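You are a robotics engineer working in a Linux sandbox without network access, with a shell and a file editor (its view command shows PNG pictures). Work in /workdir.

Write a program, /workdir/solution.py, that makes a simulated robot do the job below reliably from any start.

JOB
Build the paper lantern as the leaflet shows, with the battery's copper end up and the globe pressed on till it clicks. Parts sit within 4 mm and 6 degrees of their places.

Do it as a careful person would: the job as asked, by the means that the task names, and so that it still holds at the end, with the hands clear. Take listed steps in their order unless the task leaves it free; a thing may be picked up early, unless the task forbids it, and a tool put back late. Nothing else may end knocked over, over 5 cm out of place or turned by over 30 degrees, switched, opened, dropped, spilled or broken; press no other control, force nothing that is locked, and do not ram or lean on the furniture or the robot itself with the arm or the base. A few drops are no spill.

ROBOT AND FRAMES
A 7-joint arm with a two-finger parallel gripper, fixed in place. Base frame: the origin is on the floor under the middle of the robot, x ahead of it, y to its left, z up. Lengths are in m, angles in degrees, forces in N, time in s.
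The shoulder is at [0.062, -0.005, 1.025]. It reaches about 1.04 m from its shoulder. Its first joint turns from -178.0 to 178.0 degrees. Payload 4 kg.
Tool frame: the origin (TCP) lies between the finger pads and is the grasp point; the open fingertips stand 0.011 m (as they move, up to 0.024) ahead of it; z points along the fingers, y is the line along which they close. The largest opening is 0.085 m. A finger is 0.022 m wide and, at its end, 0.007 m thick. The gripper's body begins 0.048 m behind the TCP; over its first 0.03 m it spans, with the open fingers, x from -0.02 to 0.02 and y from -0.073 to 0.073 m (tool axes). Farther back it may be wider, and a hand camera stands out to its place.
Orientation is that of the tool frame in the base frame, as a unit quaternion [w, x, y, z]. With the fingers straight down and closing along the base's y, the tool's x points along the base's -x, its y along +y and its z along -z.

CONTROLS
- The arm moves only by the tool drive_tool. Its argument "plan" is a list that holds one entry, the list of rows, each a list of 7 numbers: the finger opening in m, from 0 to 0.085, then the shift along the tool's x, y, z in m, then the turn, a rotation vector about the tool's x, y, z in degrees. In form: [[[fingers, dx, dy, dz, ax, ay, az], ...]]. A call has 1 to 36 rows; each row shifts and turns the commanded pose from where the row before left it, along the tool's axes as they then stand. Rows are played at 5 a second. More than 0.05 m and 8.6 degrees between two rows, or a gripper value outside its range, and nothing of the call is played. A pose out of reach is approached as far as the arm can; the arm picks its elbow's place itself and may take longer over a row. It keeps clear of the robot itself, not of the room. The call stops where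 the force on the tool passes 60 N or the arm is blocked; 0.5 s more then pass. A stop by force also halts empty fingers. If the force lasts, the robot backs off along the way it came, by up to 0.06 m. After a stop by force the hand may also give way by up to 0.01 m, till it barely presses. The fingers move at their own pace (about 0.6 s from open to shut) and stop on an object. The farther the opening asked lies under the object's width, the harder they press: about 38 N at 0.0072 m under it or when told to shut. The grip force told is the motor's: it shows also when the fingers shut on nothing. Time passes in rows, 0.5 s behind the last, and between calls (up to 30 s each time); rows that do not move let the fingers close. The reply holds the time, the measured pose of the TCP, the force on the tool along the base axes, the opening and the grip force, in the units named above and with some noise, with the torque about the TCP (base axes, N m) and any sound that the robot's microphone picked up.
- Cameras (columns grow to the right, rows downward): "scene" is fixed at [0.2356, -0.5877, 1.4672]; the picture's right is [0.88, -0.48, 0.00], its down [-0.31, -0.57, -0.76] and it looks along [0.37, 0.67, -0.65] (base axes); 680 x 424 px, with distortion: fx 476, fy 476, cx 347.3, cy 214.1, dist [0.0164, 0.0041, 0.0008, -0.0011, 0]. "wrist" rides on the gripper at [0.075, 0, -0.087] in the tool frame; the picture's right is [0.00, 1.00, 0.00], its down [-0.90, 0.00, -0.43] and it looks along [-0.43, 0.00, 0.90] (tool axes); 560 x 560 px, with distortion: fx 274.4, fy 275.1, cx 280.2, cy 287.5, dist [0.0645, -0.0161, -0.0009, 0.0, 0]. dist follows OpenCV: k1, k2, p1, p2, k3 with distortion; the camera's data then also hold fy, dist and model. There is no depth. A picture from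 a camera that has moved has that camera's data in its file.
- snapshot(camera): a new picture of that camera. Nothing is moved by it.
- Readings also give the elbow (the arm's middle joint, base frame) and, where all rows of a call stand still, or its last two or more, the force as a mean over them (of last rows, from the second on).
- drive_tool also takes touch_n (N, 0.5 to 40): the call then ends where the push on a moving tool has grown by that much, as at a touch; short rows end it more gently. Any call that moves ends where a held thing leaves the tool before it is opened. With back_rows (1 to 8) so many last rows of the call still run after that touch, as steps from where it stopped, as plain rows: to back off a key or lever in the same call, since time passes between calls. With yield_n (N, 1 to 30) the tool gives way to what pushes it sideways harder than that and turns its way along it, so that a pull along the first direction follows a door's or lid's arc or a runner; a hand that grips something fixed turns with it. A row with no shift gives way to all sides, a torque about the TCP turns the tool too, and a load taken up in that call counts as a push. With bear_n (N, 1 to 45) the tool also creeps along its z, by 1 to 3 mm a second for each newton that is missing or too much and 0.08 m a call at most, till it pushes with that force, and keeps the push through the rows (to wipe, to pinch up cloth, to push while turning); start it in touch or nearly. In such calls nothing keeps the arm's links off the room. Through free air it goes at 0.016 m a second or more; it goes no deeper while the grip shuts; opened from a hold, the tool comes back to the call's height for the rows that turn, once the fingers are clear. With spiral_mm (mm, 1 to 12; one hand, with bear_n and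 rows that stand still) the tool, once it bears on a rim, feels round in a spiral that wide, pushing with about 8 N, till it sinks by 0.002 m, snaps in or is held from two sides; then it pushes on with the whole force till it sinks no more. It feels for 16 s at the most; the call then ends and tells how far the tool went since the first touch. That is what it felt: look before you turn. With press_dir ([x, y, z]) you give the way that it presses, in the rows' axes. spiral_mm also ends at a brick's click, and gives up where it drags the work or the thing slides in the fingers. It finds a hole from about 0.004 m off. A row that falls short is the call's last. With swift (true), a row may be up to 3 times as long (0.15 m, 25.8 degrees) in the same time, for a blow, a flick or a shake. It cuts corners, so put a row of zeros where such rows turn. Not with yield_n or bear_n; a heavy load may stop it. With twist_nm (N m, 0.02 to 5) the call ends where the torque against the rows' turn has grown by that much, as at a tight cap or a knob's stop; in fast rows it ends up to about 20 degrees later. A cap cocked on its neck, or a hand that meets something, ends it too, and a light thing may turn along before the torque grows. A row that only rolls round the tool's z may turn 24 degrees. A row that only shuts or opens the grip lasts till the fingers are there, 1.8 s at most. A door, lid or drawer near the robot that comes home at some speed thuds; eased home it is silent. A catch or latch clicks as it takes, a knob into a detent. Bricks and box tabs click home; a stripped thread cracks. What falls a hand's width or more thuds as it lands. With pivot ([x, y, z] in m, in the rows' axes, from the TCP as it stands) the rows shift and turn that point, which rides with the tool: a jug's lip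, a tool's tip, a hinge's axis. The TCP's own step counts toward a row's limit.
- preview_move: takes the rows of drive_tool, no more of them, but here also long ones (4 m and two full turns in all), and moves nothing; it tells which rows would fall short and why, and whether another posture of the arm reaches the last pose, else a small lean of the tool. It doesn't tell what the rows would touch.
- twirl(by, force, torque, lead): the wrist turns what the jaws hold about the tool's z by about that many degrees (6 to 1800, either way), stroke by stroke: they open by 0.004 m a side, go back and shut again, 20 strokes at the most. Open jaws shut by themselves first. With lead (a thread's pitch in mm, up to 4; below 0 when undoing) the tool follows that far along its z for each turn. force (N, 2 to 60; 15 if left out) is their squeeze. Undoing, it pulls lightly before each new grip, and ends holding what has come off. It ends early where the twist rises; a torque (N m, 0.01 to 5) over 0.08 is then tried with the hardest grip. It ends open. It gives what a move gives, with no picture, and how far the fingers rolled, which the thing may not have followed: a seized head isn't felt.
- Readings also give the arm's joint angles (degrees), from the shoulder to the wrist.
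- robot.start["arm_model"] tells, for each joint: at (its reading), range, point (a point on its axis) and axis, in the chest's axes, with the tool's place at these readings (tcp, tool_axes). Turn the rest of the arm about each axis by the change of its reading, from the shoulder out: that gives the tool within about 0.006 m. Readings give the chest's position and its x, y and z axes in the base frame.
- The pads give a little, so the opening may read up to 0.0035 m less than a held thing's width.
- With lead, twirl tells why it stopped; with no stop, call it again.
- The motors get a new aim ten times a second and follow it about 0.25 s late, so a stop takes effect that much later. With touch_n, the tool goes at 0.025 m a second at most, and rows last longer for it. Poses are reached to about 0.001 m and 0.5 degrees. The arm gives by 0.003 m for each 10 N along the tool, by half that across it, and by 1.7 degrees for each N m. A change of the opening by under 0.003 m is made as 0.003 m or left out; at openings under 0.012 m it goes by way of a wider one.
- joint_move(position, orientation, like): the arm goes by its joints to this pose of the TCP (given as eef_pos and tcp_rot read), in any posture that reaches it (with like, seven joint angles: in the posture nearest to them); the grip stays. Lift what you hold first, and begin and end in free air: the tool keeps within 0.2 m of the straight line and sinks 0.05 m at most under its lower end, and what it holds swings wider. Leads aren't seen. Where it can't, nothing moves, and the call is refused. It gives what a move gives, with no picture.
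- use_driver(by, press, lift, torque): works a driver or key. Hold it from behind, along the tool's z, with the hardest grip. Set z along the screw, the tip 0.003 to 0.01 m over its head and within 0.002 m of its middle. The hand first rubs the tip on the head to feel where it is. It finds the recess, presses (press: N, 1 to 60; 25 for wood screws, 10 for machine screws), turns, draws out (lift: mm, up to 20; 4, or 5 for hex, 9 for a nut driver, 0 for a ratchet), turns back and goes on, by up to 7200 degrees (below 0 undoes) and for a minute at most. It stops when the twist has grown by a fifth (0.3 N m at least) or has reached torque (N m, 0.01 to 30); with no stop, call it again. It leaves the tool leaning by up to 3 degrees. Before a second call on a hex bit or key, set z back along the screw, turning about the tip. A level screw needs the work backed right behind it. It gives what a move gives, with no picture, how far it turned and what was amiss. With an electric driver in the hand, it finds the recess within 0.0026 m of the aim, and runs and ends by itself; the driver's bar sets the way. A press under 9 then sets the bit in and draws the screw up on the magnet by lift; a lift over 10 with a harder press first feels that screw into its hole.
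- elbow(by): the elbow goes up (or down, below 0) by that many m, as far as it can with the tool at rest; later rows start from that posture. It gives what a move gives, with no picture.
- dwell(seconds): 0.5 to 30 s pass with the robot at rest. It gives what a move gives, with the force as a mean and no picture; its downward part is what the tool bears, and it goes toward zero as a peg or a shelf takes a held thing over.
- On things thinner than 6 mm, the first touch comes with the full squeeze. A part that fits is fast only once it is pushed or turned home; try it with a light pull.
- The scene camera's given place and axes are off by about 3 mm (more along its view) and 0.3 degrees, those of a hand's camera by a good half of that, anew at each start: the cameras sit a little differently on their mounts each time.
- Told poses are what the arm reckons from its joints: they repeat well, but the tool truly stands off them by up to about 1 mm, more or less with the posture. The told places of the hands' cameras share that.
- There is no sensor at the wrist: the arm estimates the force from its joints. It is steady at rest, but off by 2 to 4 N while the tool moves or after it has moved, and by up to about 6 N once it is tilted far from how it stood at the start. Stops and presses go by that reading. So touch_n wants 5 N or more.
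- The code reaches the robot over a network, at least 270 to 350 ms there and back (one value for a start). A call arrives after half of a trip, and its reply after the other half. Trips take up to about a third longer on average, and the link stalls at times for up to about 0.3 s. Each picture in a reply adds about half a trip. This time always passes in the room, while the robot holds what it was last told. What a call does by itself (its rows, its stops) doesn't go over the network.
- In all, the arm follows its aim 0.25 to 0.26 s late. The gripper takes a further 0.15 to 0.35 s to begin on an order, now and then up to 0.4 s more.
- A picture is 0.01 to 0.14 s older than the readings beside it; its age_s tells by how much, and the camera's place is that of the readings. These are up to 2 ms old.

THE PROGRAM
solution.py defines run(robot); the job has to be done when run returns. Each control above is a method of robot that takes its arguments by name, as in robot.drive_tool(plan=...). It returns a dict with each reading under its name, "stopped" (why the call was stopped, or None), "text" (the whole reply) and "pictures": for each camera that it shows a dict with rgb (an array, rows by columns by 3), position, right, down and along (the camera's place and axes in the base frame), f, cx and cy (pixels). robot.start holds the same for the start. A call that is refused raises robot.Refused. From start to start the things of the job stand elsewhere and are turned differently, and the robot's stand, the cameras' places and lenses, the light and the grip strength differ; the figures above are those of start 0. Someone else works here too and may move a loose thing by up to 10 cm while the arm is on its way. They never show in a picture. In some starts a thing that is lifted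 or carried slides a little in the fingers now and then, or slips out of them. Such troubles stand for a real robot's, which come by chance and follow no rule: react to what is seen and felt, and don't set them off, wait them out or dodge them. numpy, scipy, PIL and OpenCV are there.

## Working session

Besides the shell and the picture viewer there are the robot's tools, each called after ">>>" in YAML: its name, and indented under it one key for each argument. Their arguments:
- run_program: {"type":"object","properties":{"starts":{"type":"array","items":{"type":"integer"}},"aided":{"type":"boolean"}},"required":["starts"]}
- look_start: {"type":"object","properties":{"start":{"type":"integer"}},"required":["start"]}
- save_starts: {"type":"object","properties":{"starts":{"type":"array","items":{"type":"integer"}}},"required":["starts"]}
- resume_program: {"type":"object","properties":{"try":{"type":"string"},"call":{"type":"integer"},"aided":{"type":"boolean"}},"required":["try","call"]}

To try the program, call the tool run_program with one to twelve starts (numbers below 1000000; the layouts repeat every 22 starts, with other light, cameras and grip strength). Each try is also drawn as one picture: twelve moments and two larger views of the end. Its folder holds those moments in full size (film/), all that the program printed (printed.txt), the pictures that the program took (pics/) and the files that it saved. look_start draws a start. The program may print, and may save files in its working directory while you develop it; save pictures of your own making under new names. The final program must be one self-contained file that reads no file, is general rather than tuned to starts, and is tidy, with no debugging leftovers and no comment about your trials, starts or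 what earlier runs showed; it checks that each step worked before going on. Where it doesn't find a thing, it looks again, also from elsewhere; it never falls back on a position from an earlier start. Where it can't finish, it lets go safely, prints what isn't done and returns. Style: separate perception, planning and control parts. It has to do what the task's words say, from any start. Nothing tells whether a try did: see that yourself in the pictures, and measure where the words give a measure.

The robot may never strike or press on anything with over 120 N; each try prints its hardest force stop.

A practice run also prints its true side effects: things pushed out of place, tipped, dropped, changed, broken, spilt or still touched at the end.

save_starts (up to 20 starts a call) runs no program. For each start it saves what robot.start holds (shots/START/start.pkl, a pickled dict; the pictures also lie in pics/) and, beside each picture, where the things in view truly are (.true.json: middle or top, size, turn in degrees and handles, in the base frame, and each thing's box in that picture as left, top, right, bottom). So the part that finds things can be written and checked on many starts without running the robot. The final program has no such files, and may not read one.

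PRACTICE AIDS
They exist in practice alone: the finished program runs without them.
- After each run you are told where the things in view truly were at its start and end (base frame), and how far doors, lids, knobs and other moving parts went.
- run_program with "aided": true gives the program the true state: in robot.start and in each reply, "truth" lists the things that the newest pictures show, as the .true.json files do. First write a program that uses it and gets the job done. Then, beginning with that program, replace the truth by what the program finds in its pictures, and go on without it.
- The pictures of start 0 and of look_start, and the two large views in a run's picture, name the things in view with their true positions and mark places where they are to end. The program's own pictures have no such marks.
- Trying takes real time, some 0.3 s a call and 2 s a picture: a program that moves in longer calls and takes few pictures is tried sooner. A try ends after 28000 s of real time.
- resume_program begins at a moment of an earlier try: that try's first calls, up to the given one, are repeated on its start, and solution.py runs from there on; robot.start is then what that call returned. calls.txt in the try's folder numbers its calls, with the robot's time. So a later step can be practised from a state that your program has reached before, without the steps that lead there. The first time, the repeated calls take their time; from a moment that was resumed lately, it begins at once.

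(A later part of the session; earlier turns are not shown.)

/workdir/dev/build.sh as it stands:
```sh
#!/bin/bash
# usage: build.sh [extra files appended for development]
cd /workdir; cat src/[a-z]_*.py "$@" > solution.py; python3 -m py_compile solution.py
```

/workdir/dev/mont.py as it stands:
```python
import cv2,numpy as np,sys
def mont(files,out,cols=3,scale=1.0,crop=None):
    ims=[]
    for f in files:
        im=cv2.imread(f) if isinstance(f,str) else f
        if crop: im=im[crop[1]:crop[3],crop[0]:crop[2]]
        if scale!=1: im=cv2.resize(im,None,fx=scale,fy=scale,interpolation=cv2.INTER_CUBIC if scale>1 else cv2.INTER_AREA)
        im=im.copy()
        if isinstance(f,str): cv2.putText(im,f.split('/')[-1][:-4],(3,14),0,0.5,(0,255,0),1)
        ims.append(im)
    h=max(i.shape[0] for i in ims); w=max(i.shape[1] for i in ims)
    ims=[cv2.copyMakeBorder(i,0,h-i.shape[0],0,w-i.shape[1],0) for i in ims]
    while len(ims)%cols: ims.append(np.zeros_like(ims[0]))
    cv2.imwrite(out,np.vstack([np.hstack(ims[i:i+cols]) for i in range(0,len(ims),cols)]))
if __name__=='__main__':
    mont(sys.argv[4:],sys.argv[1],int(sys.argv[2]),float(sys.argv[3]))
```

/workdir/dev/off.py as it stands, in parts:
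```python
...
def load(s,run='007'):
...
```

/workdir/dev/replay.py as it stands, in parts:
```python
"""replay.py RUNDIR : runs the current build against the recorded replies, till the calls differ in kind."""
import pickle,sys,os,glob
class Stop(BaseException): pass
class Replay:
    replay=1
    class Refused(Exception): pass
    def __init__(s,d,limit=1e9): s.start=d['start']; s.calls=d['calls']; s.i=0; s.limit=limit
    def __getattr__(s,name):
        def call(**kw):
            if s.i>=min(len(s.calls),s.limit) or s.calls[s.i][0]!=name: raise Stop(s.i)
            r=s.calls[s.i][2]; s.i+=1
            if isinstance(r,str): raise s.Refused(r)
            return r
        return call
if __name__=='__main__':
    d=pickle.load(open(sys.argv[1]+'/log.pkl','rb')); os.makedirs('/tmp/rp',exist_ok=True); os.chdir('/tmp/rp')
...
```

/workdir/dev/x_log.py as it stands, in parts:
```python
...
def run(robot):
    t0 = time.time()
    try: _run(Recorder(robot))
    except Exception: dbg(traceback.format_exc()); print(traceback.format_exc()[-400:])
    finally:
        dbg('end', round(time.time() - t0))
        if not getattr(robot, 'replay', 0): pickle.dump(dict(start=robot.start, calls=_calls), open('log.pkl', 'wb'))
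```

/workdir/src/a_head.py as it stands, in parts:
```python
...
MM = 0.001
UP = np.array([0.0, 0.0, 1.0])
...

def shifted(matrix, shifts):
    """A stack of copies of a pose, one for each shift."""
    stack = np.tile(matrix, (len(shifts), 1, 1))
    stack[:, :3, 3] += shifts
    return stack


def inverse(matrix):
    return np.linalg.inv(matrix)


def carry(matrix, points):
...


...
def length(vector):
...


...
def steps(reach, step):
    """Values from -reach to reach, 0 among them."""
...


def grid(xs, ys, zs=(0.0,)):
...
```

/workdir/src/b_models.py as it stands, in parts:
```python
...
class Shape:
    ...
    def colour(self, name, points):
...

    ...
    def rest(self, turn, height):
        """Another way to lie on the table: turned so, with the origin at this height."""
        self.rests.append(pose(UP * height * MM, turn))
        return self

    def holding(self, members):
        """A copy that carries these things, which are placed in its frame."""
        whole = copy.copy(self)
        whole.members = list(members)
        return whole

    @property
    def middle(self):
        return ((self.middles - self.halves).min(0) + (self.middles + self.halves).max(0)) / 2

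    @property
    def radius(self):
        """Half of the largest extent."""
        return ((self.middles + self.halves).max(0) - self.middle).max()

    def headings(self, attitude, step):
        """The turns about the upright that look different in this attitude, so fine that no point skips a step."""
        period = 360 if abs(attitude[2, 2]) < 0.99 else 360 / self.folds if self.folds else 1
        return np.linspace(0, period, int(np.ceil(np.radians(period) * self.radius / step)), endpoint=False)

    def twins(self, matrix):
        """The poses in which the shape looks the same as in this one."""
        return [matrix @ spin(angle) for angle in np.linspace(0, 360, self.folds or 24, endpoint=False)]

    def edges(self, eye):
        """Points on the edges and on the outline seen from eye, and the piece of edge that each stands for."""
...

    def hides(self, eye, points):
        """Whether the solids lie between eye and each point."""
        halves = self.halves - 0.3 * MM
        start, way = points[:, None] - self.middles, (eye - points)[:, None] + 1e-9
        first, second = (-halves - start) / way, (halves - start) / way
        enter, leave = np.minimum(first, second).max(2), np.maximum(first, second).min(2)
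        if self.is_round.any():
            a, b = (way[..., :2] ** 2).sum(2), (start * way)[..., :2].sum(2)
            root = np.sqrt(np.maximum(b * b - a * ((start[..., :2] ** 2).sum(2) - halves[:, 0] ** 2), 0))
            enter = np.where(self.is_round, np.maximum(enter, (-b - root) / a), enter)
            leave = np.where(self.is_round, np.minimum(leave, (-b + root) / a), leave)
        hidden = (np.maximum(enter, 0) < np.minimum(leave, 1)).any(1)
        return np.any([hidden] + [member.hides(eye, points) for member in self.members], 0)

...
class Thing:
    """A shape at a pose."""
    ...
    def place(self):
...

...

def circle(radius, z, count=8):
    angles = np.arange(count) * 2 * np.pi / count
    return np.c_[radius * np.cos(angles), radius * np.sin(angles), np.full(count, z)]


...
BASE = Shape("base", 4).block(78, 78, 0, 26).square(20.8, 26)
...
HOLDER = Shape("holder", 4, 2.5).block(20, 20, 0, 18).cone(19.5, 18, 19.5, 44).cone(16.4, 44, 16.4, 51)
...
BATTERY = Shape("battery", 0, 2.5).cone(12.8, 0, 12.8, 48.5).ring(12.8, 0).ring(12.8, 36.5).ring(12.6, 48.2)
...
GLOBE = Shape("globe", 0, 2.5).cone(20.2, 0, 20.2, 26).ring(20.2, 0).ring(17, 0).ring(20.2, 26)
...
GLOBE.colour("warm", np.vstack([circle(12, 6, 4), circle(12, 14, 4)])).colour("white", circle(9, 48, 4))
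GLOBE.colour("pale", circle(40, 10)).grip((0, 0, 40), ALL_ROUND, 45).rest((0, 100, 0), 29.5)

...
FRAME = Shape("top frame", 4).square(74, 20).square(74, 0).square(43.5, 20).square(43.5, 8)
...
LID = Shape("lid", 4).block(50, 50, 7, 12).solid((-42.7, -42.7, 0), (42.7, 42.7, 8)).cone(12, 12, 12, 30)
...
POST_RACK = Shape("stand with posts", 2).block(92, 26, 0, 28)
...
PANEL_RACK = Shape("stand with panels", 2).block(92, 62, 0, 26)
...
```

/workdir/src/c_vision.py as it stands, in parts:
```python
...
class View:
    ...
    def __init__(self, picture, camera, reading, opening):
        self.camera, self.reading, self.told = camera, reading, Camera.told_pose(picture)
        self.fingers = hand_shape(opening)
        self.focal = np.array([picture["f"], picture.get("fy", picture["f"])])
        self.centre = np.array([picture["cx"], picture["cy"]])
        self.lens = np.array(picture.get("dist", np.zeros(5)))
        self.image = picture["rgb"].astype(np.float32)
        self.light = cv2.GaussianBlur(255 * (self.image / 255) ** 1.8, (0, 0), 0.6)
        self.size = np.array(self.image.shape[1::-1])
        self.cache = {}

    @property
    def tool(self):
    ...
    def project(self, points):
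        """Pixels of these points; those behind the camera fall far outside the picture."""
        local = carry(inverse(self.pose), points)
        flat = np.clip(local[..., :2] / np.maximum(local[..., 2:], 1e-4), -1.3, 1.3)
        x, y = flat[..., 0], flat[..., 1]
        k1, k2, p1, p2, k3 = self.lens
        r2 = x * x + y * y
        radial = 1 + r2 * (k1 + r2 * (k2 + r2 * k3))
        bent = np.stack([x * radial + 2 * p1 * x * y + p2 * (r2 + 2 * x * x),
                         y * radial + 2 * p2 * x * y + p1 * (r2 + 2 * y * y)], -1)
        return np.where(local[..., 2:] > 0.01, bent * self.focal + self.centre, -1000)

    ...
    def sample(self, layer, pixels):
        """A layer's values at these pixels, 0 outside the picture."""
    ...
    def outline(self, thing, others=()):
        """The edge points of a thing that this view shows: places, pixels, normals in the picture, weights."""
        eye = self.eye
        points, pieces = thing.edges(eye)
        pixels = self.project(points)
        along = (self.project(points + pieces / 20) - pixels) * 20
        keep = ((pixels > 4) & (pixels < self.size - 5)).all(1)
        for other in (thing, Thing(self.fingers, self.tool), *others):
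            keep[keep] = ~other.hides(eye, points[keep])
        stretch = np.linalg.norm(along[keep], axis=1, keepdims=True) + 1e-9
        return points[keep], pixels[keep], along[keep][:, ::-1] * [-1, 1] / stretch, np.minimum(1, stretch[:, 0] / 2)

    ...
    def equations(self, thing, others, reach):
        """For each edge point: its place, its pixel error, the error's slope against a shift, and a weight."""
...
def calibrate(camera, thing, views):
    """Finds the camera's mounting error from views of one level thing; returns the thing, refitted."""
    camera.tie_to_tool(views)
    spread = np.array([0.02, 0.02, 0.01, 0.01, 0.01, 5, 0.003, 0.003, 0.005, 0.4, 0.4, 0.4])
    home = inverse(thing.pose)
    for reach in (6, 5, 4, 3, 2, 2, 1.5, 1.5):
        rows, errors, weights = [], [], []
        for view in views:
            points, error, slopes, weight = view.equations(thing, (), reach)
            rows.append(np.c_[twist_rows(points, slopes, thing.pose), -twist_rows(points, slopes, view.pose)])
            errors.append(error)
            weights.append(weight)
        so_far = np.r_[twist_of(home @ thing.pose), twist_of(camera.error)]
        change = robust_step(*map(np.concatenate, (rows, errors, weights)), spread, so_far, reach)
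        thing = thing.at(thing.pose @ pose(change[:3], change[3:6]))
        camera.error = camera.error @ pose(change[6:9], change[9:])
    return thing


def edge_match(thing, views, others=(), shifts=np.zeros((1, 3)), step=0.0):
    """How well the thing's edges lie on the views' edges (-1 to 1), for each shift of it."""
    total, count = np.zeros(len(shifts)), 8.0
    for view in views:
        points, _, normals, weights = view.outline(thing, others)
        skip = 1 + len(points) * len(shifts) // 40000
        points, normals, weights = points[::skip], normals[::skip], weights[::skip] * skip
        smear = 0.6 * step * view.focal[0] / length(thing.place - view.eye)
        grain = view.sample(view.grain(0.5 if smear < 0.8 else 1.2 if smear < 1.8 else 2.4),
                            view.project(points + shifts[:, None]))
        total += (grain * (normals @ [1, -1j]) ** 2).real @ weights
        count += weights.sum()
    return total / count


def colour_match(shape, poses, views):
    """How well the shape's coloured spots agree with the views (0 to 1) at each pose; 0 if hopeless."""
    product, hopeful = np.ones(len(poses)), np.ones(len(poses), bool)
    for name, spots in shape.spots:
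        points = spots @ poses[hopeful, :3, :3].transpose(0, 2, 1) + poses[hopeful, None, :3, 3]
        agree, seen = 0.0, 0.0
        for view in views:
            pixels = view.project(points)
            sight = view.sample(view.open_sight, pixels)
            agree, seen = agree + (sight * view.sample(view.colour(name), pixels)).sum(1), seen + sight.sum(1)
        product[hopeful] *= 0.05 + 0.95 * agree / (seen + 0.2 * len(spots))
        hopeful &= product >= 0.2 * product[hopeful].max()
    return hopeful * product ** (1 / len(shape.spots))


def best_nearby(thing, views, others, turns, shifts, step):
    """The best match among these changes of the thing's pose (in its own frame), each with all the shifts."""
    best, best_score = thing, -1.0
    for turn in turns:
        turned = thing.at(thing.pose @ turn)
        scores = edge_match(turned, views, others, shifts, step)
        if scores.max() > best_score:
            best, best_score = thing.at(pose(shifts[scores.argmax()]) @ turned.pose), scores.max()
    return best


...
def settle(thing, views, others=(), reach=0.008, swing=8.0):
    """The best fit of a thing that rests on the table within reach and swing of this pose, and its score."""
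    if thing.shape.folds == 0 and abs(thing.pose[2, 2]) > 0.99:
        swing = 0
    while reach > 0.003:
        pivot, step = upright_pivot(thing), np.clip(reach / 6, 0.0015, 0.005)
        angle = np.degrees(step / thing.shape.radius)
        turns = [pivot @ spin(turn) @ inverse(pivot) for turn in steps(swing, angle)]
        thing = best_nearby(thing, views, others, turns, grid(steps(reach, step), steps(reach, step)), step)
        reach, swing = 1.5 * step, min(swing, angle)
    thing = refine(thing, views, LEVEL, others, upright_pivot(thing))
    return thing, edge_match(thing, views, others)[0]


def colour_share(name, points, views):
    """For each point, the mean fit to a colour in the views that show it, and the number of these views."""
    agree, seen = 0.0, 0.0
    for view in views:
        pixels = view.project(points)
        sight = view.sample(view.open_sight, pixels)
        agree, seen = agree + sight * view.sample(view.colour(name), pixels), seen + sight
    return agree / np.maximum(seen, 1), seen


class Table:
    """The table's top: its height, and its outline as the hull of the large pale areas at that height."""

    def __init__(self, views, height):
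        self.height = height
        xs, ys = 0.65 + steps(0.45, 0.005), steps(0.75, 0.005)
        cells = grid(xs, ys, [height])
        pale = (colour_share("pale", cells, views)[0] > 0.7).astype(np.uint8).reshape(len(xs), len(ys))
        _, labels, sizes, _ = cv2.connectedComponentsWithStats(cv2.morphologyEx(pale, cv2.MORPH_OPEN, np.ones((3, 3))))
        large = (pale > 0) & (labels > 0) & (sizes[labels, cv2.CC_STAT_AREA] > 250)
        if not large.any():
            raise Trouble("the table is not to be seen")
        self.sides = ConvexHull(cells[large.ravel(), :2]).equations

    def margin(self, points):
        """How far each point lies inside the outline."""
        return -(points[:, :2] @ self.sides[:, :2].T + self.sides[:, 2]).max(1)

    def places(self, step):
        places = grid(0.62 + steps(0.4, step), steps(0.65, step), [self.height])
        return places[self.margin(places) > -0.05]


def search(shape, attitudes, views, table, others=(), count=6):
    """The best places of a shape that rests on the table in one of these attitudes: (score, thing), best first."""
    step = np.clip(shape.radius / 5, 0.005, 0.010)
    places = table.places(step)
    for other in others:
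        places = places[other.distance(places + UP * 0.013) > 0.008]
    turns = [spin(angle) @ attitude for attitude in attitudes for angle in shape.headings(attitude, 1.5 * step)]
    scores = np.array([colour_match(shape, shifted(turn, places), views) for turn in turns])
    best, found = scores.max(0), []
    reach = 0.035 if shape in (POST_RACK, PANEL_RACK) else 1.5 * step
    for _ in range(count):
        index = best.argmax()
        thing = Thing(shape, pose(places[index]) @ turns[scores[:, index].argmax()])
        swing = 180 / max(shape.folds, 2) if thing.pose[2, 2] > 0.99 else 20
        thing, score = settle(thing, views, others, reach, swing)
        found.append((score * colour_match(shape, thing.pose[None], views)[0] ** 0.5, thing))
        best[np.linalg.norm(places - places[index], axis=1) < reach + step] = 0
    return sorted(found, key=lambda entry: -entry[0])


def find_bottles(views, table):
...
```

```bash
cd /workdir && python3 - <<'E'
s=open('src/b_models.py').read()
s=s.replace('''    @property
    def middle(self):
        return ((self.middles - self.halves).min(0) + (self.middles + self.halves).max(0)) / 2

    @property
    def radius(self):''','''    @functools.cached_property
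    def middle(self):
        return ((self.middles - self.halves).min(0) + (self.middles + self.halves).max(0)) / 2

    @functools.cached_property
    def radius(self):''')
s=s.replace('''        """Another way to lie on the table: turned so, with the origin at this height."""
        self.rests.append(pose(UP * height * MM, turn))''','''        """Another way to lie on the table: turned so, with the middle at this height."""
        self.rests.append(pose(UP * height * MM, turn) @ pose(-self.middle))''')
s=s.replace(".rest((0, 100, 0), 29.5)",".rest((0, 100, 0), 23.9)")
open('src/b_models.py','w').write(s)
s=open('src/c_vision.py').read()
i=s.index('def colour_match'); j=s.index('def best_nearby')
k=s.index('def colour_share'); l=s.index('class Table')
s=s[:i]+'''def colour_share(name, points, views):
    """For each point, the mean fit to a colour in the views that show it, and the number of these views."""
    agree, seen = 0.0, 0.0
    for view in views:
        pixels = view.project(points)
        sight = view.sample(view.open_sight, pixels)
        agree, seen = agree + sight * view.sample(view.colour(name), pixels), seen + sight
    return agree / np.maximum(seen, 1), seen


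def colour_match(thing, views, shifts=np.zeros((1, 3))):
    """How well the thing's coloured spots agree with the views (0 to 1), for each shift of it."""
    product, (first_name, first_spots) = np.ones(len(shifts)), thing.shape.spots[0]
    hopeful = colour_share(first_name, carry(thing.pose, first_spots[0]) + shifts, views)[0] > 0.2
    for name, spots in thing.shape.spots:
        share, seen = colour_share(name, carry(thing.pose, spots) + shifts[hopeful, None], views)
        product[hopeful] *= 0.05 + 0.95 * (share * seen).sum(1) / (seen.sum(1) + 0.2 * len(spots))
        hopeful &= product >= 0.2 * product[hopeful].max(initial=0)
    return hopeful * product ** (1 / len(thing.shape.spots))


'''+s[j:k]+s[l:]
s=s.replace("colour_match(shape, shifted(turn, places), views)","colour_match(Thing(shape, turn), views, places)").replace("colour_match(shape, thing.pose[None], views)","colour_match(thing, views)")
s=s.replace("// 40000","// 15000")
s=s.replace('''    @property
    def tool(self):
        return pose(-self.camera.drift) @ self.told @ inverse(self.camera.told)

    @property
    def pose(self):
        return pose(-self.camera.drift) @ self.told @ self.camera.error

    @property
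    def eye(self):
        return self.pose[:3, 3]
''','''    def locate(self):
        """Works out where the camera and the tool were, by the camera's present calibration."""
        self.tool = pose(-self.camera.drift) @ self.told @ inverse(self.camera.told)
        self.pose = self.tool @ self.camera.mount
        self.eye = self.pose[:3, 3]
''')
s=s.replace('''        self.cache = {}
''','''        self.cache = {}
        self.locate()
''')
s=s.replace("local = carry(inverse(self.pose), points)","local = ((points - self.eye).reshape(-1, 3) @ self.pose[:3, :3]).astype(np.float32).reshape(points.shape)")
s=s.replace('''        for view in views:
            points, error, slopes, weight = view.equations(thing, (), reach)''','''        for view in views:
            view.locate()
            points, error, slopes, weight = view.equations(thing, (), reach)''')
s=s.replace('''        camera.error = camera.error @ pose(change[6:9], change[9:])
''','''        camera.error = camera.error @ pose(change[6:9], change[9:])
    for view in views:
        view.locate()
''')
s=s.replace('''        for other in (thing, Thing(self.fingers, self.tool), *others):
            keep[keep] = ~other.hides(eye, points[keep])
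''','''        for other in (thing, Thing(self.fingers, self.tool), *others):
            if keep.any() and other.near_sight(eye, points[keep]):
                keep[keep] = ~other.hides(eye, points[keep])
''')
open('src/c_vision.py','w').write(s)
s=open('src/b_models.py').read()
s=s.replace('''    def hides(self, eye, points):
        back''','''    def near_sight(self, eye, points):
        """Whether the lines from eye to the points may pass through the thing."""
        if self.shape.members:
            return True
        ways, offset = points - eye, self.middle - eye
        shares = np.clip(ways @ offset / (ways * ways).sum(1), 0, 1)
        return ((ways * shares[:, None] - offset) ** 2).sum(1).min() < 3 * self.shape.radius ** 2

    def hides(self, eye, points):
        back''')
open('src/b_models.py','w').write(s)
s=open('src/a_head.py').read()
i=s.index('def shifted'); j=s.index('def inverse')
s=s[:i]+s[j:]
open('src/a_head.py','w').write(s)
E
dev/build.sh dev/x_log.py; OMP_NUM_THREADS=1 python3 -m cProfile -s tottime dev/replay.py runs/009_start22 | head -24; grep search /tmp/rp/dbg.txt; tail -5 /tmp/rp/dbg.txt
```

```text
         3372 function calls (3318 primitive calls) in 0.008 seconds

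   Ordered by: internal time

   ncalls  tottime  percall  cumtime  percall filename:lineno(function)
        5    0.001    0.000    0.001    0.000 {built-in method marshal.loads}
       10    0.001    0.000    0.001    0.000 {method 'read' of '_io.BufferedReader' objects}
        2    0.001    0.000    0.001    0.000 {built-in method _imp.create_dynamic}
       37    0.000    0.000    0.001    0.000 <frozen importlib._bootstrap_external>:1621(find_spec)
    13/12    0.000    0.000    0.000    0.000 {built-in method builtins.__build_class__}
      183    0.000    0.000    0.000    0.000 <frozen importlib._bootstrap_external>:131(_path_join)
        2    0.000    0.000    0.000    0.000 {built-in method _imp.exec_dynamic}
       10    0.000    0.000    0.000    0.000 {built-in method _io.open_code}
       51    0.000    0.000    0.000    0.000 {built-in method posix.stat}
        1    0.000    0.000    0.004    0.004 pickle.py:1(<module>)
        5    0.000    0.000    0.000    0.000 _compiler.py:389(_mk_bitmap)
        1    0.000    0.000    0.000    0.000 _compat_pickle.py:1(<module>)
      5/3    0.000    0.000    0.000    0.000 _parser.py:511(_parse)
      108    0.000    0.000    0.001    0.000 __init__.py:330(_compile)
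      376    0.000    0.000    0.000    0.000 {method 'rstrip' of 'str' objects}
        5    0.000    0.000    0.003    0.001 <frozen importlib._bootstrap_external>:1090(get_code)
      7/2    0.000    0.000    0.008    0.004 <frozen importlib._bootstrap>:1349(_find_and_load)
        7    0.000    0.000    0.002    0.000 <frozen importlib._bootstrap>:1240(_find_spec)
      106    0.000    0.000    0.001    0.000 __init__.py:164(match)Traceback (most recent call last):
  File "<frozen runpy>", line 203, in _run_module_as_main
  File "<frozen runpy>", line 88, in _run_code
    main()
    ~~~~^^
    runctx(code, globs, None, options.outfile, options.sort)
    ~~~~~~^^^^^^^^^^^^^^^^^^^^^^^^^^^^^^^^^^^^^^^^^^^^^^^^^^
    return _pyprofile._Utils(Profile).runctx(statement, globals, locals,
           ~~~~~~~~~~~~~~~~~~~~~~~~~~~~~~~~~^^^^^^^^^^^^^^^^^^^^^^^^^^^^
                                             filename, sort)
                                             ^^^^^^^^^^^^^^^
    prof.runctx(statement, globals, locals)
    ~~~~~~~~~~~^^^^^^^^^^^^^^^^^^^^^^^^^^^^
    exec(cmd, globals, locals)
    ~~~~^^^^^^^^^^^^^^^^^^^^^^
  File "dev/replay.py", line 16, in <module>
    d=pickle.load(open(sys.argv[1]+'/log.pkl','rb')); os.makedirs('/tmp/rp',exist_ok=True); os.chdir('/tmp/rp')
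                  ~~~~^^^^^^^^^^^^^^^^^^^^^^^^^^^^^
FileNotFoundError: [Errno 2] No such file or directory: 'runs/009_start22/log.pkl'
Exception ignored on flushing sys.stdout:
BrokenPipeError: [Errno 32] Broken pipe
grep: /tmp/rp/dbg.txt: No such file or directory
tail: cannot open '/tmp/rp/dbg.txt' for reading: No such file or directory
```

```bash
cd /workdir && ls -la runs/009_start22 runs/009_start22/pics | head -50; cat runs/009_start22/printed.txt; head -c 900 runs/009_start22/calls.txt; du -sh runs/007_start22/log.pkl; df -h /workdir /tmp
```

```text
runs/009_start22:
total 1588
drwxr-xr-x  4 agent agent    4096 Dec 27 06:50 .
drwxr-xr-x 19 agent agent    4096 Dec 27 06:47 ..
-rw-r--r--  1 agent agent     430 Jan  1  1970 calls.txt
-rw-r--r--  1 agent agent    1622 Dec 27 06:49 dbg.txt
drwxr-xr-x  2 agent agent    4096 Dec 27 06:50 film
-rw-r--r--  1 agent agent 1526988 Jan  1  1970 film.png
drwxr-xr-x  2 agent agent    4096 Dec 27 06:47 pics
-rw-r--r--  1 agent agent      38 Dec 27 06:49 printed.txt
-rw-r--r--  1 agent agent   69471 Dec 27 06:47 solution.py

runs/009_start22/pics:
total 6016
drwxr-xr-x 2 agent agent   4096 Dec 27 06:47 .
drwxr-xr-x 4 agent agent   4096 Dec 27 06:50 ..
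-rw-r--r-- 1 agent agent    276 Jan  1  1970 000_scene.json
-rw-r--r-- 1 agent agent 535325 Jan  1  1970 000_scene.png
-rw-r--r-- 1 agent agent    270 Jan  1  1970 000_wrist.json
-rw-r--r-- 1 agent agent 485865 Jan  1  1970 000_wrist.png
-rw-r--r-- 1 agent agent    276 Jan  1  1970 004_wrist.json
-rw-r--r-- 1 agent agent 507819 Jan  1  1970 004_wrist.png
-rw-r--r-- 1 agent agent    276 Jan  1  1970 006_wrist.json
-rw-r--r-- 1 agent agent 508278 Jan  1  1970 006_wrist.png
-rw-r--r-- 1 agent agent    275 Jan  1  1970 009_wrist.json
-rw-r--r-- 1 agent agent 491126 Jan  1  1970 009_wrist.png
-rw-r--r-- 1 agent agent    278 Jan  1  1970 011_wrist.json
-rw-r--r-- 1 agent agent 521758 Jan  1  1970 011_wrist.png
-rw-r--r-- 1 agent agent    275 Jan  1  1970 014_wrist.json
-rw-r--r-- 1 agent agent 490450 Jan  1  1970 014_wrist.png
-rw-r--r-- 1 agent agent    272 Jan  1  1970 016_wrist.json
-rw-r--r-- 1 agent agent 489919 Jan  1  1970 016_wrist.png
-rw-r--r-- 1 agent agent    274 Jan  1  1970 020_wrist.json
-rw-r--r-- 1 agent agent 505936 Jan  1  1970 020_wrist.png
-rw-r--r-- 1 agent agent    275 Jan  1  1970 023_wrist.json
-rw-r--r-- 1 agent agent 513655 Jan  1  1970 023_wrist.png
-rw-r--r-- 1 agent agent    273 Jan  1  1970 025_wrist.json
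-rw-r--r-- 1 agent agent 522334 Jan  1  1970 025_wrist.png
-rw-r--r-- 1 agent agent    274 Jan  1  1970 028_wrist.json
-rw-r--r-- 1 agent agent 510654 Jan  1  1970 028_wrist.png
Not done: the globe is not to be seen
1 6.9 s joint_move
2 8.5 s drive_tool
3 8.8 s snapshot
4 11.2 s drive_tool
5 11.6 s snapshot
6 14.4 s drive_tool
7 14.7 s snapshot
8 17.5 s drive_tool
9 17.8 s snapshot
10 20.4 s drive_tool
11 20.7 s snapshot
12 23.5 s drive_tool
13 23.8 s snapshot
14 38.0 s drive_tool
15 41.1 s drive_tool
16 41.4 s snapshot
17 45.6 s drive_tool
18 45.9 s snapshot
19 50.1 s drive_tool
20 50.4 s snapshot
21 54.6 s drive_tool
22 54.9 s snapshot
8.1M	runs/007_start22/log.pkl
Filesystem      Size  Used Avail Use% Mounted on
/dev/vda        252G  1.8G   80G   3% /
/dev/vda        252G  1.8G   80G   3% /
```

```bash
cd /workdir && python3 - <<'E'
s=open('dev/x_log.py').read()
s=s.replace("if not getattr(robot, 'replay', 0): pickle.dump","""if type(robot).__name__ != 'Replay':
            for c in _calls:
                if c[0] == 'snapshot':
                    for p in c[2]['pictures'].values(): p['rgb'] = cv2.imencode('.png', p['rgb'])[1]
            pickle.dump""")
open('dev/x_log.py','w').write(s)
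s=open('dev/replay.py').read()
s=s.replace("            return r\n","""            if name=='snapshot':
                import cv2
                r=dict(r,pictures={k:dict(p,rgb=cv2.imdecode(p['rgb'],1)) for k,p in r['pictures'].items()})
            return r
""")
open('dev/replay.py','w').write(s)
E
cat > dev/t5.py <<'E'
exec(open('/workdir/dev/off.py').read())
for s in map(int,sys.argv[1:]):
    cam,views,truth,d=load(s)
    T={t['name']:t for t in truth}
    t0=time.time()
    tab=Table(views[:3],0.74)
    r=search(BASE,[np.eye(4)],views[:3],tab)
    b=calibrate(cam,r[0][1],views); others=[b]; line=f"{s} base {r[0][0]:.2f}"
    tab=Table(views,b.place[2])
    for name,sh in (('top frame',FRAME),('lantern lid',LID),('panel stand',PANEL_RACK),('post stand',POST_RACK),('lamp holder',HOLDER),('lamp globe',GLOBE),('battery',BATTERY)):
        r=search(sh,sh.rests,views,tab,others)
        t=r[0][1]; others.append(t)
        e=length(t.middle[:2]-T[name]['centre'][:2])*1e3 if name in T else -1
        line+=f" | {sh.name[-6:]} {r[0][0]:.2f}/{max([x[0] for x in r if length(x[1].middle-t.middle)>.015]+[0]):.2f} e{e:.1f}"
    print(line,round(time.time()-t0))
E
export OMP_NUM_THREADS=1; python3 -m cProfile -s tottime dev/t5.py 22 > /tmp/prof.txt & python3 dev/t5.py 29 27; wait; head -20 /tmp/prof.txt
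```

```text
29 base 0.61 |  frame 0.75/0.21 e0.6 | lid 0.77/0.30 e0.9 | panels 0.52/0.25 e1.5 |  posts 0.60/0.15 e1.3 | holder 0.68/0.27 e0.3 | globe 0.74/0.17 e1.4 | attery 0.58/0.24 e1.1 45
27 base 0.57 |  frame 0.77/0.42 e0.8 | lid 0.73/0.28 e1.0 | panels 0.51/0.35 e0.5 |  posts 0.59/0.34 e0.7 | holder 0.70/0.00 e0.8 | globe 0.72/0.32 e0.6 | attery 0.68/0.15 e0.9 47
22 base 0.72 |  frame 0.75/0.36 e0.9 | lid 0.75/0.30 e0.6 | panels 0.55/0.36 e1.2 |  posts 0.68/0.29 e1.1 | holder 0.68/0.24 e0.3 | globe 0.74/0.37 e0.7 | attery 0.74/0.18 e1.1 54
         7319329 function calls (7304712 primitive calls) in 54.635 seconds

   Ordered by: internal time

   ncalls  tottime  percall  cumtime  percall filename:lineno(function)
    45253   13.648    0.000   15.670    0.000 sol_off.py:468(project)
   515214    9.483    0.000    9.483    0.000 {method 'reduce' of 'numpy.ufunc' objects}
    33595    5.567    0.000   13.850    0.000 sol_off.py:211(hides)
    19130    3.308    0.000    5.565    0.000 sol_off.py:485(sample)
     1974    2.833    0.001   42.561    0.022 sol_off.py:630(edge_match)
   128018    2.351    0.000    2.509    0.000 _methods.py:98(_clip)
    14066    2.217    0.000   28.883    0.002 sol_off.py:534(outline)
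    59251    1.412    0.000    3.462    0.000 sol_off.py:268(near_sight)
   155328    1.131    0.000    1.131    0.000 sol_off.py:53(carry)
    14066    0.930    0.000    2.684    0.000 sol_off.py:196(edges)
    50101    0.894    0.000    1.793    0.000 _linalg.py:557(inv)
    45348    0.793    0.000    0.861    0.000 shape_base.py:380(stack)
   139507    0.645    0.000    0.645    0.000 {method 'astype' of 'numpy.ndarray' objects}
       18    0.442    0.025    0.875    0.049 sol_off.py:527(make)
```

```bash
cd /workdir && python3 - <<'E'
s=open('src/c_vision.py').read()
s=s.replace('''        swing = 0
    while reach''','''        swing = 0
    clearest = sorted(views, key=lambda view: -view.outline(thing, others)[3].sum())[:5]
    while reach''')
s=s.replace("thing = best_nearby(thing, views, others, turns, grid(steps(reach, step)","thing = best_nearby(thing, clearest, others, turns, grid(steps(reach, step)")
s=s.replace('''        best[np.linalg.norm(places - places[index], axis=1) < reach + step] = 0
''','''        best[np.linalg.norm(places - places[index], axis=1) < reach + step] = 0
        if found[-1][0] > 0.53:
            break
''')
s=s.replace("count=6):","count=8):")
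open('src/c_vision.py','w').write(s)
E
dev/build.sh dev/x_log.py
```

```text
(no output)
```

>>> run_program:
  starts: [22]
  aided: true

```text
start 22: the program ran to its end; ended at 400 s after 204 calls; force stops 0; side effects: andon globe is still touched; picture: runs/010_start22/film.png
truly, at the start (base frame, m): lantern base middle [0.677, 0.039, 0.753], turned -171.0 degrees; lamp holder middle [0.749, 0.217, 0.765], turned 1.0 degrees; battery middle [0.636, -0.119, 0.765], turned -127.0 degrees; grooved post middle [0.519, 0.292, 0.821], turned 89.0 degrees; paper panel middle [0.644, 0.323, 0.811], turned -8.0 degrees; grooved post middle [0.518, 0.248, 0.821], turned 179.0 degrees; paper panel middle [0.639, 0.286, 0.811], turned -8.0 degrees; grooved post middle [0.517, 0.204, 0.821], turned 89.0 degrees; paper panel middle [0.632, 0.236, 0.811], turned -8.0 degrees; grooved post middle [0.516, 0.16, 0.821], turned 179.0 degrees; paper panel middle [0.626, 0.192, 0.811], turned -8.0 degrees; top frame middle [0.702, -0.24, 0.75], turned -81.0 degrees; lantern lid middle [0.539, -0.174, 0.755], turned 4.0 degrees; lamp globe middle [0.503, 0.052, 0.763], turned -146.0 degrees; pink conditioner bottle middle [0.53, -0.395, 0.798], turned -96.0 degrees; blue shampoo bottle middle [0.615, -0.44, 0.798], turned -85.0 degrees
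truly, at the end (base frame, m): lantern base middle [0.619, 0.03, 0.753], turned -171.0 degrees; lamp holder middle [0.619, 0.03, 0.773], turned 9.0 degrees; grooved post middle [0.519, 0.292, 0.821], turned 89.0 degrees; paper panel middle [0.644, 0.323, 0.811], turned -8.0 degrees; grooved post middle [0.518, 0.248, 0.821], turned 179.0 degrees; paper panel middle [0.639, 0.286, 0.811], turned -8.0 degrees; grooved post middle [0.517, 0.204, 0.821], turned 89.0 degrees; paper panel middle [0.632, 0.236, 0.811], turned -8.0 degrees; grooved post middle [0.516, 0.16, 0.821], turned 179.0 degrees; paper panel middle [0.626, 0.192, 0.811], turned -8.0 degrees; top frame middle [0.702, -0.24, 0.75], turned -81.0 degrees; lantern lid middle [0.539, -0.174, 0.755], turned 4.0 degrees; lamp globe middle [0.619, 0.029, 0.835], turned -156.0 degrees; post stand middle [0.518, 0.226, 0.754], turned -91.0 degrees; panel stand middle [0.636, 0.261, 0.753], turned -98.0 degrees; lantern leaflet middle [0.96, -0.046, 0.873], turned -86.0 degrees
Not done: the globe does not go in
```

```bash
cd /workdir && tail -n +18 $(ls -d runs/*/ | tail -1)dbg.txt | cut -c1-260
```

```text
[22 t46 p10] search battery [0.71] [0.635, -0.1183, 0.7393] lean 0 
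[22 t46 p10] transfer holder [0.748, 0.217, 0.786] head 0 tilt 5 
[25 t76 p11] settle holder 0.82 moved [-0.16  0.03 -0.39 -0.    0.    0.35] 
[28 t80 p12] settle holder 0.80 moved [-0.13 -0.27 -0.27  0.    0.    0.47] 
[29 t82 p12] grip 37.2 
[31 t84 p13] fit_held holder 0.81 moved [-0.07  0.57  0.18  0.03 -0.2  -0.16] 
[31 t84 p13] choose_seat [0.676, 0.039, 0.791] head 8 tilt 5 
[33 t91 p14] fit_held holder 0.78 moved [ 0.06  0.05 -0.07 -0.07  0.08  0.02] 
[33 t91 p14] settle base 0.81 moved [-0.32 -0.01  0.15  0.   -0.    0.01] 
[33 t91 p14] guide_pose [0. 0. 0. 0.] 
[35 t94 p15] fit_held holder 0.79 moved [-0.01 -0.02  0.02  0.02  0.05 -0.04] 
[35 t94 p15] settle base 0.83 moved [-0.12 -0.09 -0.16  0.   -0.    0.01] 
[35 t94 p15] guide_pose [0. 0. 0. 0.] 
[36 t96 p15] line_up seat z 0.7913 aim-pose [-0.73  0.31  0.3  -0.25 -0.08  0.07] (4s)
[40 t105 p15]    stop: stopped in row 9: the force on the tool changed by as much as was aske F [-0.9 -1.9  0. ] z 0.7931 []
[40 t105 p15] insert holder DONE at [-0.86 -0.4   1.84 -0.13  0.07 -0.09] F [-0.9 -1.9  0. ] (11s)
[42 t108 p15] transfer battery [0.635, -0.118, 0.8] head -0 tilt 0 
[45 t115 p16] settle battery 0.81 moved [-0.27  0.06 -0.06 -0.    0.    0.  ] 
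[48 t120 p17] settle battery 0.75 moved [-0.37  0.08 -0.04 -0.    0.   -0.  ] 
[49 t122 p17] grip 25.2 
[51 t124 p18] fit_held battery 0.67 moved [ 0.66  0.49  0.17 -0.17 -0.97  0.02] 
[51 t124 p18] choose_seat [0.675, 0.039, 0.824] head -6 tilt 1 
[53 t130 p19] fit_held battery 0.71 moved [ 0.16  0.04 -0.06 -0.01 -0.22  0.  ] 
[53 t130 p19] settle base 0.73 moved [-0.5  -0.04  0.15  0.   -0.    0.24] 
[53 t130 p19] guide_pose [-0.6  -0.04  0.05 -0.  ] 
[55 t133 p20] fit_held battery 0.72 moved [ 0.06 -0.   -0.06  0.02 -0.05  0.  ] 
[55 t133 p20] settle base 0.74 moved [ 0.28  0.11  0.02  0.   -0.   -0.1 ] 
[55 t133 p20] guide_pose [-0.74  0.    0.06  0.  ] 
[56 t135 p20] line_up seat z 0.8241 aim-pose [-1.14  1.3   0.16 -0.02 -0.56  0.11] (5s)
[58 t139 p20]    stop: stopped in row 8: the force on the tool changed by as much as was aske F [ 0.1 -0.7  0. ] z 0.8589 []
[60 t141 p21] fit_held battery 0.69 moved [ 0.89 -0.02  0.12 -0.02 -2.58  0.  ] 
[60 t141 p21] settle base 0.73 moved [ 0.14  0.2  -0.08  0.   -0.   -0.  ] 
[60 t141 p21] guide_pose [-0.92  0.12  0.08 -0.  ] 
[62 t143 p22] fit_held battery 0.72 moved [ 0.34  0.02 -0.1  -0.   -0.72  0.  ] 
[62 t143 p22] settle base 0.74 moved [-0.23 -0.11 -0.11  0.   -0.   -0.02] 
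[62 t143 p22] guide_pose [-0.86  0.09  0.07 -0.  ] 
[63 t146 p22] line_up seat z 0.8238 aim-pose [-1.03  0.04  0.05  0.04 -0.3  -0.03] (4s)
[67 t155 p22]    stop: stopped in row 9: the force on the tool changed by as much as was aske F [-0.2 -0.6  0.5] z 0.826 []
[67 t155 p22] insert battery DONE at [-1.09 -0.14  2.22 -0.08  0.3   0.03] F [-0.2 -0.6  0.5] (18s)
[69 t158 p22] building_place [0.676, 0.039, 0.739] by [-60.83  -0.26   0.    -0.    -0.    -0.  ] span 0.557 
[69 t158 p22] transfer globe [0.49, 0.062, 0.768] head 142 tilt 45 (4s)
[73 t174 p23] settle globe 0.68 moved [-0.35  0.74  0.54  0.02 -0.    0.  ] 
[76 t178 p24] settle globe 0.59 moved [ 0.12  0.28  0.56  0.14 -0.    0.03] 
[77 t181 p24] grip 44.4 
[79 t183 p25] fit_held globe 0.52 moved [-1.01 -0.15 -1.15  0.01  2.21  0.05] 
[79 t183 p25] choose_seat [0.642, -0.109, 0.786] head -0 tilt 53 
[82 t196 p26] fit_held globe 0.49 moved [ 10.55  -0.12   9.5    0.01 -16.72   0.13] 
[84 t201 p26]    stop: stopped in row 8: the force on the tool changed by as much as was aske F [-1.2 -0.7 -0.6] z 0.7882 []
[87 t205 p27] settle globe 0.69 moved [ 1.36  1.07  0.18  0.   -0.    0.  ] 
[87 t205 p27] building_place [0.676, 0.039, 0.739] by [-60.83  -0.26   0.    -0.    -0.    -0.  ] span 0.557 
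[87 t205 p27] transfer holder [0.676, 0.039, 0.791] head 9 tilt 0 
[90 t214 p28] settle base 0.66 moved [ 0.68 -0.28  0.15 -0.   -0.   -0.22] 
[93 t221 p28] grip 37.2 
[97 t228 p29] settle base 0.69 moved [ 1.86  0.31  0.16  0.   -0.   -0.05] 
[97 t228 p29] transfer globe [0.651, -0.109, 0.79] head 0 tilt 0 
[100 t236 p30] settle globe 0.68 moved [ 0.71 -0.04  0.08 -0.    0.    0.  ] 
[103 t240 p31] settle globe 0.73 moved [ 0.09 -0.11  0.17 -0.    0.    0.  ] 
[104 t243 p31] grip 44.8 
[106 t245 p32] fit_held globe 0.77 moved [ 0.03  0.47 -0.43 -0.1  -0.15  0.05] 
[106 t245 p32] choose_seat [0.617, 0.028, 0.843] head 55 tilt 0 
[108 t252 p33] fit_held globe 0.75 moved [ 0.18  0.08 -0.42  0.03  0.01  0.01] 
[108 t252 p33] settle base 0.78 moved [ 0.23  0.2  -0.17 -0.   -0.   -0.11] 
[108 t252 p33] guide_pose [-1.   -0.94  0.07 -0.  ] 
[110 t255 p34] fit_held globe 0.75 moved [ 0.11  0.04 -0.34  0.04  0.07  0.  ] 
[110 t255 p34] settle base 0.75 moved [-0.13 -0.15  0.05  0.   -0.    0.  ] 
[110 t255 p34] guide_pose [ 0.38  0.41 -0.04  0.  ] 
[111 t257 p34] line_up seat z 0.8419 aim-pose [-1.19 -1.25 -4.01  0.18 -0.13 -0.08] (4s)
[113 t261 p34]    stop: stopped in row 10: the force on the tool changed by as much as was ask F [-0.4 -1.1  0.6] z 0.8526 []
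[115 t263 p35] fit_held globe 0.75 moved [ 0.14  0.02 -0.18  0.02 -0.2   0.  ] 
[115 t263 p35] settle base 0.78 moved [ 0.13 -0.15  0.03  0.   -0.    0.01] 
[115 t263 p35] guide_pose [-0.36 -0.52  0.03 -0.  ] 
[116 t265 p35] line_up seat z 0.8418 aim-pose [-1.17 -0.85 -0.69  0.21 -0.33 -0.07] 
[118 t268 p35]    stop: stopped in row 5: the force on the tool changed by as much as was aske F [-0.7 -0.9  0. ] z 0.8523 []
[120 t270 p36] fit_held globe 0.76 moved [-1.12  0.04  2.55 -0.01  0.66  0.  ] 
[120 t270 p36] settle base 0.77 moved [ 0.03  0.1  -0.03  0.   -0.   -0.02] 
[120 t270 p36] guide_pose [-0.57 -0.88  0.06 -0.  ] 
[122 t272 p37] fit_held globe 0.75 moved [ 0.06  0.01 -0.53  0.04  0.07 -0.  ] 
[122 t272 p37] settle base 0.75 moved [-0.04  0.05  0.04  0.   -0.   -0.01] 
[122 t272 p37] guide_pose [-0.67 -0.64  0.05 -0.  ] 
[123 t275 p37] line_up seat z 0.8438 aim-pose [-1.51 -0.67 -0.14  0.1  -0.32 -0.08] (4s)
[125 t279 p37]    stop: stopped in row 8: the force on the tool changed by as much as was aske F [-0.2 -1.   0.2] z 0.8526 []
[127 t280 p38] fit_held globe 0.75 moved [-1.14  0.02  2.48 -0.01  0.41  0.  ] 
[127 t280 p38] settle base 0.77 moved [-0.08 -0.12  0.09  0.   -0.   -0.01] 
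[127 t280 p38] guide_pose [-0.47 -0.83  0.06 -0.  ] 
[129 t283 p39] fit_held globe 0.78 moved [-0.02  0.04 -0.37  0.02  0.6  -0.  ] 
[129 t283 p39] settle base 0.76 moved [-0.05  0.23 -0.12  0.   -0.    0.02] 
[129 t283 p39] guide_pose [-0.53 -0.84  0.05 -0.  ] 
[130 t285 p39] line_up seat z 0.8459 aim-pose [-1.48 -0.77  0.45 -0.08 -0.2  -0.12] (3s)
[132 t289 p39]    stop: stopped in row 9: the force on the tool changed by as much as was aske F [-0.3 -2.5  0.6] z 0.8529 []
[134 t290 p40] fit_held globe 0.75 moved [ 0.04  0.03 -0.32  0.02 -0.11 -0.  ] 
[134 t290 p40] settle base 0.77 moved [ 0.07 -0.2   0.05  0.   -0.   -0.02] 
[134 t290 p40] guide_pose [-0.24 -0.91  0.05  0.  ] 
[135 t293 p40] line_up seat z 0.8456 aim-pose [-1.32 -1.08 -0.13 -0.06 -0.3  -0.14] 
[137 t297 p40]    stop: stopped in row 8: the force on the tool changed by as much as was aske F [0.3 0.2 0.6] z 0.8529 []
[139 t298 p41] fit_held globe 0.75 moved [ 0.15 -0.03 -0.32  0.02  0.03 -0.  ] 
[139 t298 p41] settle base 0.74 moved [ 0.12  0.12  0.1   0.   -0.    0.  ] 
[139 t298 p41] guide_pose [-0.29 -0.88  0.06 -0.  ] 
[140 t301 p41] line_up seat z 0.8454 aim-pose [-1.9  -1.36  0.08 -0.04 -0.01 -0.09] 
[142 t304 p41]    stop: stopped in row 8: the force on the tool changed by as much as was aske F [-1.4 -1.3  0.4] z 0.8528 []
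[144 t306 p42] fit_held globe 0.76 moved [ 0.09  0.   -0.36 -0.03  0.24  0.  ] 
[144 t306 p42] settle base 0.76 moved [-0.27 -0.08 -0.18  0.   -0.    0.02] 
[144 t306 p42] guide_pose [-0.16 -0.81  0.05 -0.  ] 
[145 t308 p42] line_up seat z 0.8449 aim-pose [-1.95 -1.46 -0.15 -0.07  0.23 -0.07] 
[147 t312 p42]    stop: stopped in row 8: the force on the tool changed by as much as was aske F [ 0.6 -1.4 -0.5] z 0.8529 []
[149 t314 p43] fit_held globe 0.74 moved [-1.27  0.04  2.6   0.    0.42  0.  ] 
[149 t314 p43] settle base 0.75 moved [ 0.33 -0.03  0.04  0.   -0.   -0.01] 
[149 t314 p43] guide_pose [-0.3  -0.77  0.06 -0.  ] 
[151 t316 p44] fit_held globe 0.76 moved [ 0.13 -0.05 -0.3   0.03 -0.28 -0.  ] 
[151 t316 p44] settle base 0.75 moved [-0.11  0.06 -0.04  0.   -0.   -0.01] 
[151 t316 p44] guide_pose [-0.31 -0.84  0.07 -0.  ] 
[152 t318 p44] line_up seat z 0.8471 aim-pose [-1.86 -0.77 -0.29  0.03 -0.51 -0.05] (3s)
[154 t322 p44]    stop: stopped in row 10: the force on the tool changed by as much as was ask F [-0.4 -1.4  0.5] z 0.8529 []
[156 t324 p45] fit_held globe 0.77 moved [ 0.22  0.1  -0.37 -0.01 -0.15 -0.  ] 
[156 t324 p45] settle base 0.75 moved [ 0.03 -0.01  0.14  0.   -0.    0.03] 
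[156 t324 p45] guide_pose [-0.31 -0.85  0.06 -0.  ] 
[157 t327 p45] line_up seat z 0.8469 aim-pose [-2.17 -1.16  0.58  0.32 -0.24 -0.13] 
[159 t331 p45]    stop: stopped in row 9: the force on the tool changed by as much as was aske F [-0.4 -0.5 -0.5] z 0.8532 []
[161 t332 p46] fit_held globe 0.77 moved [ 0.13 -0.04 -0.44  0.02  0.36 -0.  ] 
[161 t332 p46] settle base 0.75 moved [-0.05 -0.06 -0.08  0.   -0.   -0.  ] 
[161 t332 p46] guide_pose [-0.22 -0.82  0.06 -0.  ] 
[162 t335 p46] line_up seat z 0.8464 aim-pose [-1.95 -0.45  0.36  0.34  0.12 -0.13] 
[164 t339 p46]    stop: stopped in row 9: the force on the tool changed by as much as was aske F [-0.5 -1.  -0.6] z 0.8528 []
[166 t340 p47] fit_held globe 0.79 moved [ 0.05  0.01 -0.31  0.02  0.35 -0.  ] 
[166 t340 p47] settle base 0.76 moved [ 0.14 -0.02 -0.04  0.   -0.   -0.  ] 
[166 t340 p47] guide_pose [-0.3  -0.73  0.05 -0.  ] 
[167 t343 p47] line_up seat z 0.8460 aim-pose [-2.31 -1.07  0.23  0.06 -0.2  -0.13] 
[169 t346 p47]    stop: stopped in row 8: the force on the tool changed by as much as was aske F [ 0.5 -0.6  1.2] z 0.8528 []
[171 t348 p48] fit_held globe 0.72 moved [ 0.08 -0.01 -0.39 -0.01  0.05  0.  ] 
[171 t348 p48] settle base 0.76 moved [-0.21  0.16  0.04  0.   -0.   -0.  ] 
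[171 t348 p48] guide_pose [-0.77 -0.91  0.08 -0.  ] 
[172 t351 p48] line_up seat z 0.8457 aim-pose [-2.44 -1.08 -0.08  0.05 -0.16 -0.13] 
[174 t354 p48]    stop: stopped in row 8: the force on the tool changed by as much as was aske F [ 0.  -1.2  0.2] z 0.8529 []
[176 t356 p49] fit_held globe 0.74 moved [ 0.36 -0.05  0.55  0.06 -1.38 -0.01] 
[176 t356 p49] settle base 0.75 moved [ 0.33 -0.11 -0.1   0.   -0.    0.02] 
[176 t356 p49] guide_pose [-0.54 -0.87  0.07 -0.  ] 
[178 t358 p50] fit_held globe 0.77 moved [ 0.04  0.04 -0.48 -0.01  0.33  0.  ] 
[178 t358 p50] settle base 0.75 moved [-0.1   0.01  0.09  0.   -0.   -0.01] 
[178 t358 p50] guide_pose [-0.59 -0.76  0.07 -0.  ] 
[179 t361 p50] line_up seat z 0.8458 aim-pose [-2.5  -1.03 -0.27  0.24  0.29 -0.13] (4s)
[181 t365 p50]    stop: stopped in row 9: the force on the tool changed by as much as was aske F [-0.5 -1.7  0.3] z 0.8524 []
[183 t366 p51] fit_held globe 0.77 moved [ 0.1   0.01 -0.36 -0.01  0.09  0.  ] 
[183 t366 p51] settle base 0.76 moved [-0.01 -0.18  0.01  0.   -0.   -0.01] 
[183 t366 p51] guide_pose [-0.54 -0.81  0.06 -0.  ] 
[184 t369 p51] line_up seat z 0.8454 aim-pose [-3.37 -1.25  0.3   0.49 -0.14 -0.15] 
[186 t372 p51]    stop: stopped in row 8: the force on the tool changed by as much as was aske F [ 0.3 -1.1  0.7] z 0.8527 []
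[188 t374 p52] fit_held globe 0.78 moved [ 0.09  0.05 -0.38 -0.02  0.29  0.  ] 
[188 t374 p52] settle base 0.76 moved [-0.11  0.25 -0.05  0.   -0.   -0.  ] 
[188 t374 p52] guide_pose [-0.41 -0.65  0.04 -0.  ] 
[189 t377 p52] line_up seat z 0.8450 aim-pose [-3.07 -0.91  0.27 -0.04 -0.11 -0.14] 
[191 t380 p52]    stop: stopped in row 8: the force on the tool changed by as much as was aske F [-0.2 -0.5 -0.9] z 0.8525 []
[193 t382 p53] fit_held globe 0.75 moved [-1.56  0.04  1.62 -0.02  2.44  0.01] 
[193 t382 p53] settle base 0.75 moved [-0.07 -0.08 -0.07 -0.   -0.    0.02] 
[193 t382 p53] guide_pose [ 0.39  0.41 -0.04  0.  ] 
[195 t385 p54] fit_held globe 0.75 moved [ 0.02  0.09 -0.19 -0.02 -0.06  0.  ] 
[195 t385 p54] settle base 0.77 moved [ 0.01 -0.19  0.17 -0.   -0.   -0.01] 
[195 t385 p54] guide_pose [ 0.28  0.25 -0.04  0.  ] 
[196 t387 p54] line_up seat z 0.8463 aim-pose [-2.5  -1.29  0.48 -0.01 -0.13 -0.17] (3s)
[198 t391 p54]    stop: stopped in row 9: the force on the tool changed by as much as was aske F [-1.  -1.3 -0.6] z 0.8534 []
[200 t392 p55] fit_held globe 0.72 moved [ 0.16  0.07 -0.15 -0.01 -0.44  0.  ] 
[200 t392 p55] settle base 0.75 moved [ 0.07  0.18 -0.08  0.   -0.    0.02] 
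[200 t392 p55] guide_pose [-0.09 -0.22  0.01  0.  ] 
[201 t395 p55] line_up seat z 0.8461 aim-pose [-3.3  -0.71  0.15  0.44 -0.21 -0.27] 
[203 t399 p55]    stop: stopped in row 9: the force on the tool changed by as much as was aske F [-1.5 -1.2  0.4] z 0.8533 []
[204 t400 p55] TROUBLE the globe does not go in
[204 t400 p55] end 216
```

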